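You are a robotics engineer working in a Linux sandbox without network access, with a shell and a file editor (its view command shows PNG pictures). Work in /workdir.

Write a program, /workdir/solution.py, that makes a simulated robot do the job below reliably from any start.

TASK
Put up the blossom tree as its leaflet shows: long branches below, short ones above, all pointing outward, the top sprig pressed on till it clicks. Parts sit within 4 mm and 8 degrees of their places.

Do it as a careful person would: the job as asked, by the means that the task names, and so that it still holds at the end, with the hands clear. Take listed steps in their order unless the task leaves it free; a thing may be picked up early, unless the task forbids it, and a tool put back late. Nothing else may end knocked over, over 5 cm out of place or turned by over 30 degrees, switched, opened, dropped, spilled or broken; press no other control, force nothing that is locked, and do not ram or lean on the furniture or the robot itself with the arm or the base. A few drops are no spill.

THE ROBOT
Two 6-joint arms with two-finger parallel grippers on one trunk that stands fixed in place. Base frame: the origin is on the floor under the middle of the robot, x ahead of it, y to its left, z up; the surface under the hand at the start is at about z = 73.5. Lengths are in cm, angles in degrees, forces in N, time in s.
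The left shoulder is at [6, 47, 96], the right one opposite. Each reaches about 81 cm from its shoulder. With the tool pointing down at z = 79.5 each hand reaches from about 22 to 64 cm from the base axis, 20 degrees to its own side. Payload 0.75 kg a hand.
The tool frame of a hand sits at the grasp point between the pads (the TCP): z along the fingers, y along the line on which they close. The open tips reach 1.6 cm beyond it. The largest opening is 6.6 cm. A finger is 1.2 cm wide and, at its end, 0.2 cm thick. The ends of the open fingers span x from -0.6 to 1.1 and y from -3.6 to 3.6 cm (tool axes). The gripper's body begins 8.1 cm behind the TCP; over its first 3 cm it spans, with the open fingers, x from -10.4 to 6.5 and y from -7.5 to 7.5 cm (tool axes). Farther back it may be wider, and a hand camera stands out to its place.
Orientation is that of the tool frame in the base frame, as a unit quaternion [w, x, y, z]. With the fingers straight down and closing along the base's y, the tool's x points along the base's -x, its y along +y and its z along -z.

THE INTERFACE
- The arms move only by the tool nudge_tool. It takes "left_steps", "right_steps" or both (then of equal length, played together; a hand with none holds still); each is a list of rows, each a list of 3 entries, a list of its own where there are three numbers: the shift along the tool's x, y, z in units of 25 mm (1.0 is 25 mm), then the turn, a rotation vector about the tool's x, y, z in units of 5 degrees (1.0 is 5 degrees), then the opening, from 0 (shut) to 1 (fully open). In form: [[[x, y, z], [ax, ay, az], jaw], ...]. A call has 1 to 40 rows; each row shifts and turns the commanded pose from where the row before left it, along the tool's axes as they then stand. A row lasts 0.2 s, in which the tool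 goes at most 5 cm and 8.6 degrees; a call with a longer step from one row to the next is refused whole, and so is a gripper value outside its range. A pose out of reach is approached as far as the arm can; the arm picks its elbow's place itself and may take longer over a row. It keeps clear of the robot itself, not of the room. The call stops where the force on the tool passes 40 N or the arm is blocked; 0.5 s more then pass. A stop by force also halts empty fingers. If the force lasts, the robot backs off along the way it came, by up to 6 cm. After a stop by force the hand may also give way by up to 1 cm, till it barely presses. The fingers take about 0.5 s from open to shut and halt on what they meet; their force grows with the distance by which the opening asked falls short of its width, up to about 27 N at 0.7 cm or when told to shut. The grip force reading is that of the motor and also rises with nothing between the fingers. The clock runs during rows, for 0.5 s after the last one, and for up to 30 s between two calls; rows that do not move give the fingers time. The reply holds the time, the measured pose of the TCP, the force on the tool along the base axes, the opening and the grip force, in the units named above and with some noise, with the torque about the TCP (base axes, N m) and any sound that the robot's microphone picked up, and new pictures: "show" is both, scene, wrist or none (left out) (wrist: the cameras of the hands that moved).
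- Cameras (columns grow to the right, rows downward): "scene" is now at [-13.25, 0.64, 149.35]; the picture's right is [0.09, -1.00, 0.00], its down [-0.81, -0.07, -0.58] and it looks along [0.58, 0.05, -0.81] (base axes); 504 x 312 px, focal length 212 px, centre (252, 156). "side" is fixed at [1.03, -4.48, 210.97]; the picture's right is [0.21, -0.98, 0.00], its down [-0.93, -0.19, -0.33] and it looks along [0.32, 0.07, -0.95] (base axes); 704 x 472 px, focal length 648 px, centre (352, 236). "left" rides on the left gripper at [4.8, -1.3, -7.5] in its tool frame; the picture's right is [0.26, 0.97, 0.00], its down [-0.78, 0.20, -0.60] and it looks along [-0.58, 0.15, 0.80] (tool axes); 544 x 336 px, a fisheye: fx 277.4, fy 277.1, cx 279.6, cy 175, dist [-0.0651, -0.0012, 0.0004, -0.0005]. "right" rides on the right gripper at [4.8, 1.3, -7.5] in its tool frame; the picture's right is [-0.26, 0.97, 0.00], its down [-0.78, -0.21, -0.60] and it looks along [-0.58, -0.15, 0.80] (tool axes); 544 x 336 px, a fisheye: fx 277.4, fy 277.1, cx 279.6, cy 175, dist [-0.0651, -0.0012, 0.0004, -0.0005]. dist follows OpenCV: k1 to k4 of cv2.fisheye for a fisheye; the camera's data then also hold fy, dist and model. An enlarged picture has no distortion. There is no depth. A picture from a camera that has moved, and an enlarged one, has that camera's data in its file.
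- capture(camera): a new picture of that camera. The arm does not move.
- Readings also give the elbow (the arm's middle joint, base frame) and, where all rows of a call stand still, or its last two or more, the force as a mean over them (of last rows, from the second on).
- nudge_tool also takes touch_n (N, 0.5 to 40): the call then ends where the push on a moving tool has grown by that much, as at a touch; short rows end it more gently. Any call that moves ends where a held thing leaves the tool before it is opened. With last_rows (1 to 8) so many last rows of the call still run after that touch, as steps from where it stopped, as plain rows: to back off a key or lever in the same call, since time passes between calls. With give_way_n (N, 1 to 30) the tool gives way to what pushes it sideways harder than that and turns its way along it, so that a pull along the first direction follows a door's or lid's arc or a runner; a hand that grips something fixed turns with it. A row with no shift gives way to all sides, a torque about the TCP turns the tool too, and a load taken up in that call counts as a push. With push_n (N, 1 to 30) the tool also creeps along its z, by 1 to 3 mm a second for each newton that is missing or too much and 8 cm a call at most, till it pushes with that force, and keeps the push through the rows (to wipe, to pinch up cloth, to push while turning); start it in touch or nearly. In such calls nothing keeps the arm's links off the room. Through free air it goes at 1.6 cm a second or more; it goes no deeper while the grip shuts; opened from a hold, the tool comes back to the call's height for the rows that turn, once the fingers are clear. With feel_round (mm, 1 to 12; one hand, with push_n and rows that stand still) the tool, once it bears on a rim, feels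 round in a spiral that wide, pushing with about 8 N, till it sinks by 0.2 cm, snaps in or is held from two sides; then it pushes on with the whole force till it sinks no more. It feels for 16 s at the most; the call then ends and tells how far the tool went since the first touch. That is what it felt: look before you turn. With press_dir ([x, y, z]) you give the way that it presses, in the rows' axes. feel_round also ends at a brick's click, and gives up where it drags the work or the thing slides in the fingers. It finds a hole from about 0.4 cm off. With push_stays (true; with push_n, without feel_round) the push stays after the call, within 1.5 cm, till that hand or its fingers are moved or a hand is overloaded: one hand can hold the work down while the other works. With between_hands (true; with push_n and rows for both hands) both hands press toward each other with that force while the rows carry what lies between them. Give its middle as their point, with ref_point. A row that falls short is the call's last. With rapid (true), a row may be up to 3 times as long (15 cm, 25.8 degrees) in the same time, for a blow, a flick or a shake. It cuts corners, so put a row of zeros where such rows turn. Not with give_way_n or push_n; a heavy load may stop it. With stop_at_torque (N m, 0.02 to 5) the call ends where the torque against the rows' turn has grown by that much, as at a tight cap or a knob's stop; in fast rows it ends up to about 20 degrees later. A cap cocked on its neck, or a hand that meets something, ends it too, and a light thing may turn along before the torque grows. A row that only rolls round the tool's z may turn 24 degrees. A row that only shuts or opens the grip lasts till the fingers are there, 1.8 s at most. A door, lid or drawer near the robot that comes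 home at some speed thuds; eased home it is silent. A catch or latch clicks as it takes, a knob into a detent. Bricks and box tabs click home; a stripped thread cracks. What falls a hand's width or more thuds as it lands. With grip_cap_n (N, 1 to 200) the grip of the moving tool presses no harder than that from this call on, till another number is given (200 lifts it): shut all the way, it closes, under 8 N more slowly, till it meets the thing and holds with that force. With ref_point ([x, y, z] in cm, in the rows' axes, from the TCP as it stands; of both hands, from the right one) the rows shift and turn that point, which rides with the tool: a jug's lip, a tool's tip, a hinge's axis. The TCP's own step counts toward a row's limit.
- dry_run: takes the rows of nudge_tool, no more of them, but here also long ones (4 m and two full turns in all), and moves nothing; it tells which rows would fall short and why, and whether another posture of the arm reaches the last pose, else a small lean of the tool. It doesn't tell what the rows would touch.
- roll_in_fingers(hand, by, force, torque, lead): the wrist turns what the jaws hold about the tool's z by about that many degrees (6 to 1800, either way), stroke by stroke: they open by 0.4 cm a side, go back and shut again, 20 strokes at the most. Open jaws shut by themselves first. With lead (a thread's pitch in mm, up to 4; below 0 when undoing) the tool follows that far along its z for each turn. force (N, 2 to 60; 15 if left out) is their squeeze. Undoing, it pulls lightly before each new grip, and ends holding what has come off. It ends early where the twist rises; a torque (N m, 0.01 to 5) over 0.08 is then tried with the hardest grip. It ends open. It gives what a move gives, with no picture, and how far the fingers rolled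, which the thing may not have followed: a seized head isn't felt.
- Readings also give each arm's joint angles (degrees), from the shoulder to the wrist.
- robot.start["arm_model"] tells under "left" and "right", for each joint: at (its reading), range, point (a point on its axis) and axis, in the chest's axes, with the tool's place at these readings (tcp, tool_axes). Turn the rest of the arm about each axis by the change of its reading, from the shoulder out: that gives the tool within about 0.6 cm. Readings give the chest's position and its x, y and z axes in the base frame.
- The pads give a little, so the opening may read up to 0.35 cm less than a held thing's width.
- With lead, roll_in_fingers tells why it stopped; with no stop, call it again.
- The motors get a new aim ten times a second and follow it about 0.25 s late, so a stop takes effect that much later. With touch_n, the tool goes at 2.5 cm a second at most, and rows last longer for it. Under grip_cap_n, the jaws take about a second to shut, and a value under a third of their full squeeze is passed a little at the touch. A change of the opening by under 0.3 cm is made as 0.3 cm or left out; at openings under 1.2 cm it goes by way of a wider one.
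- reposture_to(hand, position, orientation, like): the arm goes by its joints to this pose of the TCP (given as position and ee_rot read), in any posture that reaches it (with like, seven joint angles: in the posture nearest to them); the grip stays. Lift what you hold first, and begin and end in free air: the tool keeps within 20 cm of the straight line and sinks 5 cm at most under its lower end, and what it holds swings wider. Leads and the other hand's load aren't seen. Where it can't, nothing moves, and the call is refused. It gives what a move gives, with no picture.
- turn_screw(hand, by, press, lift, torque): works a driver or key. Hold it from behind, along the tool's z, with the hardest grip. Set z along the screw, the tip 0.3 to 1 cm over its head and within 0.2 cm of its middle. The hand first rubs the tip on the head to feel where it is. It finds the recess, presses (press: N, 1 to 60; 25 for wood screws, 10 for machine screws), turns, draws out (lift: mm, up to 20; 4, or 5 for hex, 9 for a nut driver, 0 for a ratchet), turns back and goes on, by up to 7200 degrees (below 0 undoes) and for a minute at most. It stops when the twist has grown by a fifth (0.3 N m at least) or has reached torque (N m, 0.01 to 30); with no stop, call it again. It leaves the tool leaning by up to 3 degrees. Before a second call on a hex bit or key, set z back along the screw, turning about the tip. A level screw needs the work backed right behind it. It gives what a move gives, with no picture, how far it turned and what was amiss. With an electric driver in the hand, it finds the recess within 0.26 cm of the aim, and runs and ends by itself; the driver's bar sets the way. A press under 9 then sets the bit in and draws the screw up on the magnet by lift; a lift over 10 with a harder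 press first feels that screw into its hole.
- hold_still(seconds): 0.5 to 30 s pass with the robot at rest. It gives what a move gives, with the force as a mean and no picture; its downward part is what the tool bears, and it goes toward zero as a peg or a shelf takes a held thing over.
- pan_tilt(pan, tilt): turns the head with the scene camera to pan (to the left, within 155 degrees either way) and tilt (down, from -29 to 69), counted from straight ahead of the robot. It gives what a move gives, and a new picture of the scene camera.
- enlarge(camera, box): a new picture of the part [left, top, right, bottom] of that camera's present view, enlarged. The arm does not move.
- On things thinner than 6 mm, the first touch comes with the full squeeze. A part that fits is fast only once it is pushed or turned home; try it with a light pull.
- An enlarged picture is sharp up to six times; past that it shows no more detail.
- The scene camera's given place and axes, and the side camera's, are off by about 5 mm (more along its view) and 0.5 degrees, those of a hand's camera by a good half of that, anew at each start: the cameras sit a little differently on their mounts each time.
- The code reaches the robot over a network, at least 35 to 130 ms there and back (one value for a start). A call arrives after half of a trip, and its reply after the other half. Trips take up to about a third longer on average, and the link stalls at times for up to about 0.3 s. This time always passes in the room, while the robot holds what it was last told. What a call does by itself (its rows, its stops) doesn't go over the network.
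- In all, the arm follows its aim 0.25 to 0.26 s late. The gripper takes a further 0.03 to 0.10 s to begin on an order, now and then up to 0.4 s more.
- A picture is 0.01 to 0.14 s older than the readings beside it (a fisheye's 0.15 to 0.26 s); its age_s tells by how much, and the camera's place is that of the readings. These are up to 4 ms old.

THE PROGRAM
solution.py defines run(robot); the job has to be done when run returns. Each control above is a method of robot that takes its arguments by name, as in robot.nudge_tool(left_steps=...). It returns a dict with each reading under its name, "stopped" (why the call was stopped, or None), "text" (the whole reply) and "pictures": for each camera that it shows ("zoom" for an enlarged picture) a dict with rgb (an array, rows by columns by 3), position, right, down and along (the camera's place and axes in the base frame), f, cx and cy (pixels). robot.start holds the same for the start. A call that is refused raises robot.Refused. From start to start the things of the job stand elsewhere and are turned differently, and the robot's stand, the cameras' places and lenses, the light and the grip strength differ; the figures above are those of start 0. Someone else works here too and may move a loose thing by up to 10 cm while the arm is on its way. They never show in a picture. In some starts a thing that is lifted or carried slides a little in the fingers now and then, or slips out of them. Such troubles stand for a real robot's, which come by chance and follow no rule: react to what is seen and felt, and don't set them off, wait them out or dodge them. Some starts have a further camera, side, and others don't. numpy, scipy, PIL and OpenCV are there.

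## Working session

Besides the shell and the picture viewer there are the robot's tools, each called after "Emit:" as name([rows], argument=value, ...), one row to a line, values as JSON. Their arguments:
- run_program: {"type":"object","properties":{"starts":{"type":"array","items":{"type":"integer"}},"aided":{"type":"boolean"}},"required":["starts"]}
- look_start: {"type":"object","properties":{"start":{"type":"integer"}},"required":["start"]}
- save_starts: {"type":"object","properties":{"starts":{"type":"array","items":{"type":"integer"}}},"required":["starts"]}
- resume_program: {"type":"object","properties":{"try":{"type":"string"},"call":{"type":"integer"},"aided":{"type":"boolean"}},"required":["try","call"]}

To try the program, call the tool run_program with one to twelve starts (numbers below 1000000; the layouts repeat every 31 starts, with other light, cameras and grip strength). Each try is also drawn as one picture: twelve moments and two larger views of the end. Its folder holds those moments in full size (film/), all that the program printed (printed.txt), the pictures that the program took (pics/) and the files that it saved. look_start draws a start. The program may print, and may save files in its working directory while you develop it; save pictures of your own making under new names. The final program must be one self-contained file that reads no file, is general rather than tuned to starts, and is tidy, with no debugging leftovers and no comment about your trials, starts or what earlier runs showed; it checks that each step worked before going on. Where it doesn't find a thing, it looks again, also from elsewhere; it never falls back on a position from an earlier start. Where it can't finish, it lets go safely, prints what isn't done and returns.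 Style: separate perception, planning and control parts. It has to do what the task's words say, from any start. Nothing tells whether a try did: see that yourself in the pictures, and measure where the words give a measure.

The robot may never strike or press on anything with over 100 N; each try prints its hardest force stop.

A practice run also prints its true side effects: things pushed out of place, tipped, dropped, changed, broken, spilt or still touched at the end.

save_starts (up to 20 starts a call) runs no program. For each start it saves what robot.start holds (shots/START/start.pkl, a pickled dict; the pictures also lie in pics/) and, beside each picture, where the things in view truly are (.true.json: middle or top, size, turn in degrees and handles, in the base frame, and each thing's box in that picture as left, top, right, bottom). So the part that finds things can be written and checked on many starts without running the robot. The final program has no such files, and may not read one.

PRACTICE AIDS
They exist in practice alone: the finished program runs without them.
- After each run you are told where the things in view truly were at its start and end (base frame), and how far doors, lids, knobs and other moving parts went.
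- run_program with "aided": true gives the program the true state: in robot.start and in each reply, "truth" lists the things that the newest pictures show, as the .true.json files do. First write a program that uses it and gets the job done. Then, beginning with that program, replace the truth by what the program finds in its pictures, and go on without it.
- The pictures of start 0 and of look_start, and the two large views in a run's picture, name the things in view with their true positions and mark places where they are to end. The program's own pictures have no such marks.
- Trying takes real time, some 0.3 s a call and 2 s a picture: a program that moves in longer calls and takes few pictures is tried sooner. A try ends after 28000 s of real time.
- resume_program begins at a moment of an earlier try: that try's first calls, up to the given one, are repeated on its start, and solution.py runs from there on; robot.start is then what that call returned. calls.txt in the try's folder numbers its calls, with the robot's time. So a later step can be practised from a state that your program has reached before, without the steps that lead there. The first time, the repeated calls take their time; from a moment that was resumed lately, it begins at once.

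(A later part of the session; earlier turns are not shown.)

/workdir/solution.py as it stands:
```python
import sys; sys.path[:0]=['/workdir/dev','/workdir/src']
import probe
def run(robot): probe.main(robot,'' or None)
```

Emit:
run_program(starts=[80,50,115,85,87,88,89,92,198,190,191,202])

```text
start 80: the program ran to its end; ended at 867 s after 494 calls; force stops 0; side effects: none; picture: runs/050_start80/film.png
truly, at the start (base frame, cm): blue glazed pot middle [49.7, -7.2, 77.1], turned 30.0 degrees; tree trunk middle [31.5, -5.2, 82.9], turned -89.0 degrees; long branch middle [29.0, 6.9, 76.6], turned -88.0 degrees; long branch middle [38.4, 14.8, 78.8], turned 91.0 degrees; long branch middle [47.6, 15.0, 78.8], turned 91.0 degrees; long branch middle [59.5, 22.7, 75.4], turned 180.0 degrees; short branch middle [28.3, -12.6, 76.4], turned -158.0 degrees; short branch middle [30.1, -33.6, 75.5], turned 59.0 degrees; short branch middle [49.3, -29.6, 76.4], turned -127.0 degrees; top sprig middle [42.0, -27.9, 75.5], turned -23.0 degrees; blossom tree work board middle [55.0, -4.9, 75.4], turned -89.0 degrees
truly, at the end (base frame, cm): blue glazed pot middle [49.7, -7.2, 77.1], turned 30.0 degrees; tree trunk middle [49.7, -7.2, 85.0], turned 30.0 degrees; long branch middle [59.8, -10.0, 86.6], turned -15.0 degrees; long branch middle [52.5, 2.8, 87.2], turned 75.0 degrees; long branch middle [39.7, -4.5, 86.4], turned 165.0 degrees; long branch middle [47.0, -17.3, 87.4], turned -105.0 degrees; short branch middle [45.3, -3.2, 92.3], turned 140.0 degrees; short branch middle [50.5, -13.1, 91.9], turned -80.0 degrees; short branch middle [55.0, -4.5, 91.5], turned 30.0 degrees; top sprig middle [49.6, -7.0, 95.8], turned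 119.0 degrees
Setback: the left arm stopped: stopped in row 6 (left hand): the held thing left the tool; the commanded pose is now the measured one.
DONE
off 0.00/0.0 0.00/0.0 0.00/0.0 0.00/0.0 0.00/0.0 0.00/0.0 0.00/0.0 0.00/0.0 cpu 109 wall 1235

start 50: the program ran to its end; ended at 1208 s after 660 calls; force stops 0; side effects: none; picture: runs/050_start50/film.png
truly, at the start (base frame, cm): blue glazed pot middle [63.9, -15.2, 77.1], turned 75.0 degrees; tree trunk middle [53.0, 1.5, 78.8], turned -65.0 degrees; long branch middle [35.5, 18.1, 75.4], turned 116.0 degrees; long branch middle [43.3, 19.0, 75.4], turned 44.0 degrees; long branch middle [54.8, 12.0, 78.8], turned 92.0 degrees; long branch middle [64.0, 12.3, 78.8], turned 92.0 degrees; short branch middle [36.2, -29.0, 76.0], turned 128.0 degrees; short branch middle [50.0, -29.5, 76.4], turned 108.0 degrees; short branch middle [58.0, -33.7, 76.3], turned -100.0 degrees; top sprig middle [47.8, -18.7, 75.5], turned -148.0 degrees; blossom tree work board middle [62.4, -7.7, 75.4], turned -88.0 degrees
truly, at the end (base frame, cm): blue glazed pot middle [52.9, -15.5, 77.1], turned 91.0 degrees; tree trunk middle [52.9, -15.5, 85.0], turned 1.0 degrees; long branch middle [60.1, -7.9, 87.2], turned 46.0 degrees; long branch middle [45.7, -23.0, 87.4], turned -134.0 degrees; long branch middle [60.5, -22.7, 86.6], turned -44.0 degrees; long branch middle [45.4, -8.3, 86.4], turned 136.0 degrees; short branch middle [50.8, -21.1, 91.9], turned -109.0 degrees; short branch middle [51.0, -9.9, 92.3], turned 111.0 degrees; short branch middle [58.9, -15.6, 91.5], turned 1.0 degrees; top sprig middle [52.9, -15.2, 95.8], turned 94.0 degrees
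truly, parts that move: red gift box back wall turns from 90 (shut) to 0 (open) degrees: -0 at the start, -0 to -0 on the way, -0 at the end; red gift box left back ear turns from 90 (shut) to 0 (open) degrees: 0 at the start, 0 to 0 on the way, 0 at the end; red gift box left lid wing turns from 90 (shut) to 0 (open) degrees: 0 at the start, 0 to 0 on the way, 0 at the end; red gift box left front ear turns from 90 (shut) to 0 (open) degrees: -0 at the start, -0 to -0 on the way, -0 at the end; red gift box front wall turns from 90 (shut) to 0 (open) degrees: 0 at the start, 0 to 0 on the way, 0 at the end; red gift box right front ear turns from 90 (shut) to 0 (open) degrees: -0 at the start, -0 to -0 on the way, -0 at the end; red gift box lid turns from 90 (shut) to 0 (open) degrees: -0 at the start, -0 to -0 on the way, -0 at the end; red gift box left outer wall turns from 90 (shut) to 0 (open) degrees: 0 at the start, 0 to 0 on the way, 0 at the end
Setback: the trunk is not where it was.
Setback: the sprig has moved.
Setback: the short has moved.
DONE
off 0.00/0.0 0.00/0.0 0.00/0.0 0.00/0.0 0.00/0.0 0.00/0.0 0.00/0.0 0.00/0.0 cpu 184 wall 1695

start 115: the program ran to its end; ended at 846 s after 499 calls; force stops 0; side effects: none; picture: runs/050_start115/film.png
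truly, at the start (base frame, cm): blue glazed pot middle [48.0, 3.1, 77.1], turned 58.0 degrees; tree trunk middle [31.5, 17.0, 78.8], turned 2.0 degrees; long branch middle [33.3, 27.6, 75.4], turned 124.0 degrees; long branch middle [40.4, 21.4, 78.8], turned 92.0 degrees; long branch middle [49.6, 21.7, 78.8], turned 92.0 degrees; long branch middle [60.3, 29.6, 75.3], turned 80.0 degrees; short branch middle [60.0, -15.2, 76.4], turned 161.0 degrees; short branch middle [26.1, -8.1, 75.3], turned -172.0 degrees; short branch middle [41.0, -10.8, 75.8], turned 42.0 degrees; top sprig middle [51.2, -25.2, 75.5], turned -48.0 degrees; blossom tree work board middle [57.4, 2.0, 75.4], turned -88.0 degrees
truly, at the end (base frame, cm): blue glazed pot middle [48.0, 3.1, 77.1], turned 58.0 degrees; tree trunk middle [48.0, 3.1, 85.0], turned -121.0 degrees; long branch middle [58.1, 5.7, 86.4], turned 14.0 degrees; long branch middle [50.6, -7.0, 87.2], turned -76.0 degrees; long branch middle [37.9, 0.6, 86.6], turned -166.0 degrees; long branch middle [45.5, 13.2, 87.4], turned 104.0 degrees; short branch middle [44.7, -1.9, 91.5], turned -121.0 degrees; short branch middle [53.8, 1.8, 92.3], turned -11.0 degrees; short branch middle [44.4, 7.9, 91.9], turned 129.0 degrees; top sprig middle [47.9, 3.4, 95.8], turned 108.0 degrees
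Setback: the trunk or its seat has moved.
DONE
off 0.00/0.0 0.00/0.0 0.00/0.0 0.00/0.0 0.00/0.0 0.00/0.0 0.00/0.0 0.00/0.0 cpu 117 wall 1251

start 85: the program ran to its end; ended at 972 s after 534 calls; force stops 0; side effects: none; picture: runs/050_start85/film.png
truly, at the start (base frame, cm): blue glazed pot middle [55.8, -1.8, 77.1], turned -63.0 degrees; tree trunk middle [40.7, -6.6, 82.9], turned -89.0 degrees; long branch middle [39.1, 6.0, 76.8], turned -75.0 degrees; long branch middle [47.4, 13.5, 78.8], turned 91.0 degrees; long branch middle [56.5, 19.1, 75.5], turned 90.0 degrees; long branch middle [60.2, -16.7, 76.0], turned 167.0 degrees; short branch middle [37.2, -20.7, 76.0], turned 30.0 degrees; short branch middle [40.0, -28.3, 76.4], turned 172.0 degrees; short branch middle [57.6, -33.3, 75.3], turned -96.0 degrees; top sprig middle [46.9, -16.7, 75.5], turned 146.0 degrees
truly, at the end (base frame, cm): blue glazed pot middle [51.1, -6.7, 77.1], turned -69.0 degrees; tree trunk middle [51.1, -6.7, 85.0], turned 22.0 degrees; long branch middle [60.7, -10.7, 86.6], turned -23.0 degrees; long branch middle [41.5, -2.6, 86.4], turned 157.0 degrees; long branch middle [55.2, 2.9, 87.2], turned 67.0 degrees; long branch middle [47.1, -16.3, 87.4], turned -113.0 degrees; short branch middle [56.7, -4.7, 91.5], turned 22.0 degrees; short branch middle [51.1, -12.7, 91.9], turned -88.0 degrees; short branch middle [47.3, -2.1, 92.3], turned 132.0 degrees; top sprig middle [51.1, -6.4, 95.8], turned 92.0 degrees
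truly, parts that move: red gift box right front ear turns from 90 (shut) to 0 (open) degrees: -0 at the start, -0 to -0 on the way, -0 at the end; red gift box front wall turns from 90 (shut) to 0 (open) degrees: 0 at the start, 0 to 0 on the way, 0 at the end; red gift box left front ear turns from 90 (shut) to 0 (open) degrees: -0 at the start, -0 to -0 on the way, -0 at the end
Setback: the tree is not where it was slid to.
DONE
off 0.00/0.0 0.00/0.0 0.00/0.0 0.00/0.0 0.00/0.0 0.00/0.0 0.00/0.0 0.00/0.0 cpu 160 wall 1418

start 87: the program ran to its end; ended at 920 s after 535 calls; force stops 0; side effects: none; picture: runs/050_start87/film.png
truly, at the start (base frame, cm): blue glazed pot middle [51.4, 4.6, 77.1], turned 170.0 degrees; tree trunk middle [36.2, 8.1, 82.7], turned -65.0 degrees; long branch middle [31.5, 27.0, 75.5], turned 87.0 degrees; long branch middle [41.7, 22.2, 78.8], turned 89.0 degrees; long branch middle [50.8, 21.9, 78.8], turned 89.0 degrees; long branch middle [60.0, 21.7, 78.8], turned 89.0 degrees; short branch middle [28.4, -17.1, 76.0], turned 91.0 degrees; short branch middle [44.0, -19.9, 76.4], turned 107.0 degrees; short branch middle [51.9, -28.3, 75.9], turned -93.0 degrees; top sprig middle [42.1, -7.9, 75.5], turned -159.0 degrees; blossom tree work board middle [57.5, 1.9, 75.4], turned -91.0 degrees
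truly, at the end (base frame, cm): blue glazed pot middle [51.4, 4.6, 77.1], turned 170.0 degrees; tree trunk middle [51.5, 4.6, 85.0], turned -11.0 degrees; long branch middle [42.9, -1.3, 87.4], turned -146.0 degrees; long branch middle [45.6, 13.2, 86.4], turned 124.0 degrees; long branch middle [57.3, -4.0, 86.6], turned -56.0 degrees; long branch middle [60.1, 10.5, 87.2], turned 34.0 degrees; short branch middle [48.2, -0.4, 91.9], turned -121.0 degrees; short branch middle [50.7, 10.5, 92.3], turned 99.0 degrees; short branch middle [57.3, 3.3, 91.5], turned -11.0 degrees; top sprig middle [51.4, 4.9, 95.8], turned 105.0 degrees
DONE
off 0.00/0.0 0.00/0.0 0.00/0.0 0.00/0.0 0.00/0.0 0.00/0.0 0.00/0.0 0.00/0.0 cpu 105 wall 1323

start 88: the program ran to its end; ended at 1046 s after 610 calls; force stops 0; side effects: none; picture: runs/050_start88/film.png
truly, at the start (base frame, cm): blue glazed pot middle [48.8, -5.7, 77.1], turned 41.0 degrees; tree trunk middle [32.0, -6.3, 82.7], turned -4.0 degrees; long branch middle [30.7, 30.0, 75.3], turned -128.0 degrees; long branch middle [34.2, 7.6, 77.2], turned 151.0 degrees; long branch middle [50.1, 18.8, 78.8], turned 91.0 degrees; long branch middle [60.5, 26.4, 75.4], turned 81.0 degrees; short branch middle [28.2, -28.9, 75.5], turned 97.0 degrees; short branch middle [39.0, -33.8, 75.5], turned 71.0 degrees; short branch middle [50.0, -30.1, 75.5], turned 127.0 degrees; top sprig middle [57.1, -20.4, 75.5], turned 145.0 degrees; blossom tree work board middle [57.6, -1.0, 75.4], turned -89.0 degrees
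truly, at the end (base frame, cm): blue glazed pot middle [48.8, -5.7, 77.1], turned 41.0 degrees; tree trunk middle [48.8, -5.7, 85.0], turned 40.0 degrees; long branch middle [49.8, 4.7, 87.2], turned 85.0 degrees; long branch middle [47.9, -16.1, 87.4], turned -95.0 degrees; long branch middle [59.2, -6.7, 86.6], turned -5.0 degrees; long branch middle [38.4, -4.7, 86.4], turned 175.0 degrees; short branch middle [53.6, -2.1, 91.5], turned 40.0 degrees; short branch middle [50.6, -11.4, 91.9], turned -70.0 degrees; short branch middle [43.8, -2.5, 92.3], turned 150.0 degrees; top sprig middle [48.6, -5.5, 95.8], turned 140.0 degrees
Setback: the long or its seat has moved.
Setback: the fingers missed the long.
Setback: the sprig has moved.
DONE
off 0.00/0.0 0.00/0.0 0.00/0.0 0.00/0.0 0.00/0.0 0.00/0.0 0.00/0.0 0.00/0.0 cpu 155 wall 1476

start 89: the program ran to its end; ended at 1183 s after 635 calls; force stops 0; side effects: none; picture: runs/050_start89/film.png
truly, at the start (base frame, cm): blue glazed pot middle [53.0, -3.4, 77.1], turned 23.0 degrees; tree trunk middle [33.8, -15.5, 78.7], turned -87.0 degrees; long branch middle [37.0, 16.1, 77.1], turned 105.0 degrees; long branch middle [42.6, 19.8, 78.8], turned 92.0 degrees; long branch middle [52.9, 14.3, 77.2], turned 128.0 degrees; long branch middle [59.0, 15.9, 77.1], turned -104.0 degrees; short branch middle [39.2, -21.7, 76.0], turned -12.0 degrees; short branch middle [47.3, -21.1, 76.4], turned 110.0 degrees; short branch middle [62.2, -29.9, 75.5], turned 4.0 degrees; top sprig middle [64.2, -18.4, 75.5], turned 141.0 degrees; blossom tree work board middle [59.5, 0.4, 75.4], turned -88.0 degrees
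truly, at the end (base frame, cm): blue glazed pot middle [53.0, -3.4, 77.1], turned 23.0 degrees; tree trunk middle [53.0, -3.5, 85.0], turned -158.0 degrees; long branch middle [49.0, -13.1, 87.2], turned -113.0 degrees; long branch middle [43.4, 0.6, 86.6], turned 157.0 degrees; long branch middle [57.1, 6.1, 87.4], turned 67.0 degrees; long branch middle [62.6, -7.5, 86.4], turned -23.0 degrees; short branch middle [53.0, 2.5, 91.9], turned 92.0 degrees; short branch middle [56.8, -8.1, 92.3], turned -48.0 degrees; short branch middle [47.4, -5.5, 91.5], turned -158.0 degrees; top sprig middle [52.9, -3.3, 95.8], turned 127.0 degrees
truly, parts that move: red gift box right front ear turns from 90 (shut) to 0 (open) degrees: -0 at the start, -0 to -0 on the way, -0 at the end; red gift box front wall turns from 90 (shut) to 0 (open) degrees: 0 at the start, 0 to 0 on the way, 0 at the end; red gift box left front ear turns from 90 (shut) to 0 (open) degrees: -0 at the start, -0 to -0 on the way, -0 at the end
Setback: the left hand's camera has seen too little.
Setback: the right hand was held up on its way.
DONE
off 0.00/0.0 0.00/0.0 0.00/0.0 0.00/0.0 0.00/0.0 0.00/0.0 0.00/0.0 0.00/0.0 cpu 141 wall 1619

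start 92: the program ran to its end; ended at 873 s after 487 calls; force stops 0; side effects: none; picture: runs/050_start92/film.png
truly, at the start (base frame, cm): blue glazed pot middle [59.7, -11.5, 77.1], turned 164.0 degrees; tree trunk middle [43.6, -1.3, 82.7], turned -30.0 degrees; long branch middle [34.0, 13.9, 78.8], turned 90.0 degrees; long branch middle [43.2, 13.9, 78.8], turned 90.0 degrees; long branch middle [57.1, 6.5, 77.1], turned -71.0 degrees; long branch middle [58.3, 27.1, 75.1], turned 147.0 degrees; short branch middle [30.4, -6.7, 75.9], turned 129.0 degrees; short branch middle [34.0, -34.6, 75.8], turned -158.0 degrees; short branch middle [56.2, -38.5, 75.5], turned -27.0 degrees; top sprig middle [38.4, -15.8, 75.5], turned -141.0 degrees; blossom tree work board middle [59.5, -6.0, 75.4], turned -90.0 degrees
truly, at the end (base frame, cm): blue glazed pot middle [56.3, -11.6, 77.1], turned 179.0 degrees; tree trunk middle [56.3, -11.6, 85.0], turned -1.0 degrees; long branch middle [63.6, -19.1, 86.6], turned -46.0 degrees; long branch middle [63.7, -4.3, 87.2], turned 44.0 degrees; long branch middle [49.0, -4.2, 86.4], turned 134.0 degrees; long branch middle [48.8, -18.9, 87.4], turned -136.0 degrees; short branch middle [53.9, -17.1, 91.9], turned -111.0 degrees; short branch middle [62.2, -11.9, 91.5], turned -1.0 degrees; short branch middle [54.5, -5.9, 92.3], turned 109.0 degrees; top sprig middle [56.3, -11.4, 95.8], turned 83.0 degrees
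truly, parts that move: red gift box front wall turns from 90 (shut) to 0 (open) degrees: 0 at the start, 0 to 0 on the way, 0 at the end; red gift box left front ear turns from 90 (shut) to 0 (open) degrees: -0 at the start, -0 to -0 on the way, -0 at the end; red gift box right front ear turns from 90 (shut) to 0 (open) degrees: -0 at the start, -0 to -0 on the way, -0 at the end
DONE
off 0.00/0.0 0.00/0.0 0.00/0.0 0.00/0.0 0.00/0.0 0.00/0.0 0.00/0.0 0.00/0.0 cpu 121 wall 1275

start 198: the program ran to its end; ended at 1152 s after 605 calls; force stops 0; side effects: none; picture: runs/050_start198/film.png
truly, at the start (base frame, cm): blue glazed pot middle [48.5, 0.8, 77.1], turned 91.0 degrees; tree trunk middle [32.8, -0.5, 82.7], turned 69.0 degrees; long branch middle [33.5, 32.6, 75.1], turned -149.0 degrees; long branch middle [39.7, 14.1, 78.8], turned 90.0 degrees; long branch middle [48.9, 14.2, 78.8], turned 90.0 degrees; long branch middle [58.1, 14.3, 78.8], turned 90.0 degrees; short branch middle [50.2, -19.5, 76.0], turned -45.0 degrees; short branch middle [44.0, -13.4, 76.4], turned 13.0 degrees; short branch middle [51.6, -39.9, 75.1], turned -55.0 degrees; top sprig middle [62.4, -17.1, 75.5], turned 93.0 degrees; blossom tree work board middle [56.2, -5.6, 75.4], turned -90.0 degrees
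truly, at the end (base frame, cm): blue glazed pot middle [48.5, 0.8, 77.1], turned 91.0 degrees; tree trunk middle [48.5, 0.8, 85.0], turned 1.0 degrees; long branch middle [40.9, 8.0, 86.4], turned 136.0 degrees; long branch middle [56.1, -6.3, 86.6], turned -43.0 degrees; long branch middle [55.6, 8.4, 87.2], turned 46.0 degrees; long branch middle [41.3, -6.8, 87.4], turned -134.0 degrees; short branch middle [46.5, 6.5, 92.3], turned 111.0 degrees; short branch middle [54.4, 0.8, 91.5], turned 1.0 degrees; short branch middle [46.4, -4.8, 91.9], turned -109.0 degrees; top sprig middle [48.6, 1.1, 95.8], turned 66.0 degrees
Setback: the right arm stopped: stopped in row 4 (right hand): the held thing left the tool; the commanded pose is now the measured one.
Setback: the left arm stopped: stopped in row 18 (left hand): the held thing left the tool; the commanded pose is now the measured one.
Setback: the left arm stopped: stopped in row 6 (left hand): the held thing left the tool; the commanded pose is now the measured one.
Setback: the sprig is not where it was.
Setback: the left arm did not get where it was sent.
DONE
off 0.00/0.0 0.00/0.0 0.00/0.0 0.00/0.0 0.00/0.0 0.00/0.0 0.00/0.0 0.00/0.0 cpu 168 wall 1538

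start 190: the program ran to its end; ended at 1097 s after 608 calls; force stops 0; side effects: none; picture: runs/050_start190/film.png
truly, at the start (base frame, cm): blue glazed pot middle [56.6, -32.9, 77.1], turned -120.0 degrees; tree trunk middle [43.1, -8.2, 82.9], turned -89.0 degrees; long branch middle [37.1, 8.0, 75.4], turned -99.0 degrees; long branch middle [50.0, 11.8, 78.8], turned 91.0 degrees; long branch middle [59.2, 12.0, 78.8], turned 91.0 degrees; long branch middle [68.4, 12.1, 78.8], turned 91.0 degrees; short branch middle [41.3, -20.3, 75.8], turned 41.0 degrees; short branch middle [42.0, -39.6, 75.5], turned -114.0 degrees; short branch middle [76.1, -33.9, 76.0], turned 105.0 degrees; top sprig middle [51.2, -16.2, 75.5], turned 180.0 degrees; blossom tree work board middle [66.6, -7.9, 75.4], turned -89.0 degrees
truly, at the end (base frame, cm): blue glazed pot middle [56.6, -32.9, 77.1], turned -120.0 degrees; tree trunk middle [56.6, -32.9, 85.0], turned -30.0 degrees; long branch middle [53.8, -22.8, 86.4], turned 105.0 degrees; long branch middle [46.6, -35.7, 87.4], turned -165.0 degrees; long branch middle [59.4, -42.9, 86.6], turned -75.0 degrees; long branch middle [66.7, -30.1, 87.2], turned 15.0 degrees; short branch middle [57.8, -27.0, 92.3], turned 80.0 degrees; short branch middle [51.9, -36.6, 91.9], turned -140.0 degrees; short branch middle [61.7, -36.0, 91.5], turned -30.0 degrees; top sprig middle [56.7, -32.6, 95.8], turned 76.0 degrees
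truly, parts that move: red gift box front wall turns from 90 (shut) to 0 (open) degrees: 0 at the start, 0 to 0 on the way, 0 at the end; red gift box left front ear turns from 90 (shut) to 0 (open) degrees: -0 at the start, -0 to -0 on the way, -0 at the end; red gift box left outer wall turns from 90 (shut) to 0 (open) degrees: 0 at the start, 0 to 0 on the way, 0 at the end; red gift box left wall top turns from 90 (shut) to 0 (open) degrees: -0 at the start, -0 to -0 on the way, -0 at the end; red gift box left inner wall turns from 90 (shut) to 0 (open) degrees: -0 at the start, -0 to -0 on the way, -0 at the end; red gift box right front ear turns from 90 (shut) to 0 (open) degrees: -0 at the start, -0 to -0 on the way, -0 at the end
DONE
off 0.00/0.0 0.00/0.0 0.00/0.0 0.00/0.0 0.00/0.0 0.00/0.0 0.00/0.0 0.00/0.0 cpu 124 wall 1535

start 191: the program ran to its end; ended at 1142 s after 625 calls; force stops 0; side effects: none; picture: runs/050_start191/film.png
truly, at the start (base frame, cm): blue glazed pot middle [54.2, -8.7, 77.1], turned -89.0 degrees; tree trunk middle [34.9, -16.2, 82.7], turned 148.0 degrees; long branch middle [34.3, 10.8, 78.8], turned 91.0 degrees; long branch middle [44.3, 8.3, 76.5], turned 87.0 degrees; long branch middle [53.9, 16.9, 75.4], turned -100.0 degrees; long branch middle [61.9, 11.3, 78.8], turned 91.0 degrees; short branch middle [61.2, -29.9, 76.4], turned -6.0 degrees; short branch middle [42.3, -27.5, 75.9], turned -157.0 degrees; short branch middle [40.8, -39.1, 75.9], turned -108.0 degrees; top sprig middle [45.6, -11.6, 75.5], turned -23.0 degrees; blossom tree work board middle [60.2, -8.6, 75.4], turned -89.0 degrees
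truly, at the end (base frame, cm): blue glazed pot middle [54.2, -8.7, 77.1], turned -89.0 degrees; tree trunk middle [54.2, -8.7, 85.0], turned 90.0 degrees; long branch middle [46.9, -1.3, 87.2], turned 135.0 degrees; long branch middle [61.5, -16.2, 87.4], turned -45.0 degrees; long branch middle [46.8, -16.0, 86.4], turned -135.0 degrees; long branch middle [61.6, -1.4, 86.6], turned 45.0 degrees; short branch middle [48.5, -10.5, 92.3], turned -160.0 degrees; short branch middle [54.5, -2.8, 91.5], turned 90.0 degrees; short branch middle [59.7, -11.0, 91.9], turned -20.0 degrees; top sprig middle [54.0, -8.7, 95.8], turned 170.0 degrees
truly, parts that move: red gift box left front ear turns from 90 (shut) to 0 (open) degrees: -0 at the start, -0 to -0 on the way, -0 at the end; red gift box right front ear turns from 90 (shut) to 0 (open) degrees: -0 at the start, -0 to -0 on the way, -0 at the end; red gift box front wall turns from 90 (shut) to 0 (open) degrees: 0 at the start, 0 to 0 on the way, 0 at the end
Setback: the right arm stopped: stopped in row 6 (right hand): the held thing left the tool; the commanded pose is now the measured one.
Setback: the right arm stopped: stopped in row 40 (right hand): the held thing left the tool; the commanded pose is now the measured one.
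Setback: the left arm stopped: stopped in row 7 (left hand): the held thing left the tool; the commanded pose is now the measured one.
Setback: the short has moved.
DONE
off 0.00/0.0 0.00/0.0 0.00/0.0 0.00/0.0 0.00/0.0 0.00/0.0 0.00/0.0 0.00/0.0 cpu 135 wall 1544

start 202: the program ran to its end; ended at 1016 s after 581 calls; force stops 0; side effects: none; picture: runs/050_start202/film.png
truly, at the start (base frame, cm): blue glazed pot middle [61.3, -14.6, 77.1], turned -23.0 degrees; tree trunk middle [40.4, -10.2, 82.7], turned 11.0 degrees; long branch middle [36.0, 16.6, 78.8], turned 88.0 degrees; long branch middle [46.0, 20.8, 75.6], turned 103.0 degrees; long branch middle [54.4, 16.0, 78.8], turned 88.0 degrees; long branch middle [54.8, 27.9, 75.1], turned -36.0 degrees; short branch middle [32.6, -30.0, 76.3], turned -29.0 degrees; short branch middle [52.8, 1.7, 76.4], turned 86.0 degrees; short branch middle [36.7, 1.3, 76.4], turned 38.0 degrees; top sprig middle [50.9, -32.1, 75.2], turned -26.0 degrees; blossom tree work board middle [60.9, -4.1, 75.4], turned -92.0 degrees
truly, at the end (base frame, cm): blue glazed pot middle [51.4, -8.8, 77.1], turned -23.0 degrees; tree trunk middle [51.4, -8.8, 85.0], turned -23.0 degrees; long branch middle [47.4, 0.9, 86.4], turned 112.0 degrees; long branch middle [61.0, -4.7, 87.2], turned 22.0 degrees; long branch middle [55.4, -18.4, 86.6], turned -68.0 degrees; long branch middle [41.8, -12.8, 87.4], turned -158.0 degrees; short branch middle [51.9, -2.8, 92.3], turned 87.0 degrees; short branch middle [47.2, -13.0, 91.9], turned -133.0 degrees; short branch middle [56.8, -11.2, 91.5], turned -23.0 degrees; top sprig middle [51.5, -8.5, 95.8], turned 73.0 degrees
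truly, parts that move: red gift box front wall turns from 90 (shut) to 0 (open) degrees: 0 at the start, 0 to 0 on the way, 0 at the end; red gift box left front ear turns from 90 (shut) to 0 (open) degrees: -0 at the start, -0 to -0 on the way, -0 at the end; red gift box right front ear turns from 90 (shut) to 0 (open) degrees: -0 at the start, -0 to -0 on the way, -0 at the end
Setback: the trunk is not where it was.
Setback: the left arm stopped: stopped in row 6 (left hand): the held thing left the tool; the commanded pose is now the measured one.
Setback: the right arm did not get where it was sent.
DONE
off 0.00/0.0 0.00/0.0 0.00/0.0 0.00/0.0 0.00/0.0 0.00/0.0 0.00/0.0 0.00/0.0 cpu 153 wall 1469
```

```bash
cd /workdir; dev/py dev/build.py; dev/py dev/lint.py; wc solution.py; head -40 solution.py; grep -nE "open\(|pickle|imwrite|imread|np\.load|np\.save|truth|sys\.path|probe|TODO|start [0-9]|trial|/workdir" solution.py; grep -nE "^(import|from) " solution.py; grep -n "^# " solution.py | cut -c1-150; grep -n "print(" solution.py; cp solution.py backup/solution_051.py; md5sum solution.py; ls runs | sed 's/.*start//' | sort -n | uniq | tail -8 | tr '\n' ' '
```

```text
/workdir/solution.py 2910 lines
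/tmp/built.py 2910 lines
unknown attributes {'SIDES'} longest line 150
  2910  18500 156921 solution.py
"""Puts up the blossom tree: the trunk into the pot, four long branches, three short ones, and the sprig till it clicks.

Perception fits models of the kit to the cameras' pictures, and keeps the things' poses and the arms' errors in one filter.
Planning chooses grasps, hand-overs, seats and free ways. Control drives the soft arms and checks every step by sight.
Lengths are in cm. A pose is a 4x4 matrix in the base frame unless said otherwise.
"""
from contextlib import suppress
from copy import copy
from functools import cached_property, lru_cache
from operator import attrgetter
import re
from typing import NamedTuple

import cv2
import numpy as np
from scipy import ndimage
from scipy.spatial.transform import Rotation


# ----------------------------------------------------------------------------------------------------------------------
# Geometry
# ----------------------------------------------------------------------------------------------------------------------

UP = np.array([0.0, 0.0, 1.0])
RANDOM = np.random.default_rng(0)


def unit(v):
    v = np.asarray(v, float)
    return v / np.maximum(np.linalg.norm(v, axis=-1, keepdims=True), 1e-12)


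def norm(v):
    return float(np.linalg.norm(v))


def pose(R=None, p=None):
    T = np.eye(4)
    if R is not None:
        T[:3, :3] = R
7:from contextlib import suppress
8:from copy import copy
9:from functools import cached_property, lru_cache
10:from operator import attrgetter
11:import re
12:from typing import NamedTuple
14:import cv2
15:import numpy as np
16:from scipy import ndimage
17:from scipy.spatial.transform import Rotation
20:# ----------------------------------------------------------------------------------------------------------------------
21:# Geometry
22:# ----------------------------------------------------------------------------------------------------------------------
133:# ----------------------------------------------------------------------------------------------------------------------
134:# The arms' kinematics
135:# ----------------------------------------------------------------------------------------------------------------------
205:# ----------------------------------------------------------------------------------------------------------------------
206:# Rough shapes
207:# ----------------------------------------------------------------------------------------------------------------------
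327:# ----------------------------------------------------------------------------------------------------------------------
328:# Perception: models of things
329:# ----------------------------------------------------------------------------------------------------------------------
468:# ----------------------------------------------------------------------------------------------------------------------
469:# Perception: the kit
470:# ----------------------------------------------------------------------------------------------------------------------
559:# ----------------------------------------------------------------------------------------------------------------------
560:# Perception: fitting models to pictures
561:# ----------------------------------------------------------------------------------------------------------------------
563:# For each paint, with the board at BOARD_TINT: mean and spread of lightness ln(G), warmth ln(R/B) and hue ln(RB/GG),
564:# then the slopes of warmth on lightness, of hue on lightness and of hue on warmth.
817:# ----------------------------------------------------------------------------------------------------------------------
818:# Perception: what is known of the room
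819:# ----------------------------------------------------------------------------------------------------------------------
1111:# ----------------------------------------------------------------------------------------------------------------------
1112:# Perception: finding and following the things
1113:# ----------------------------------------------------------------------------------------------------------------------
1442:# ----------------------------------------------------------------------------------------------------------------------
1443:# Planning: free ways
1444:# ----------------------------------------------------------------------------------------------------------------------
1578:# ----------------------------------------------------------------------------------------------------------------------
1579:# Planning: grasps
1580:# ----------------------------------------------------------------------------------------------------------------------
1694:# ----------------------------------------------------------------------------------------------------------------------
1695:# Planning: what to do next, and how
1696:# ----------------------------------------------------------------------------------------------------------------------
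2096:# ----------------------------------------------------------------------------------------------------------------------
2097:# Control: the arms
2098:# ----------------------------------------------------------------------------------------------------------------------
2100:# A joint rests off its command by a sag, and by a friction band against its last move; both grow with its load.
2269:# ----------------------------------------------------------------------------------------------------------------------
2270:# Control: moves and skills
2271:# ----------------------------------------------------------------------------------------------------------------------
2663:# ----------------------------------------------------------------------------------------------------------------------
2664:# The job
2665:# ----------------------------------------------------------------------------------------------------------------------
2883:                print(f"Setback: {setback}.")
2899:        print("Not mounted:", ", ".join(undone))
2907:        print("The tree stands, and the sprig has clicked on.")
2909:        print(f"Giving up: {reason}.")
b3b54912b0e398612df194c8e29fb4bf  solution.py
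190 191 193 195 197 198 199 202 
```

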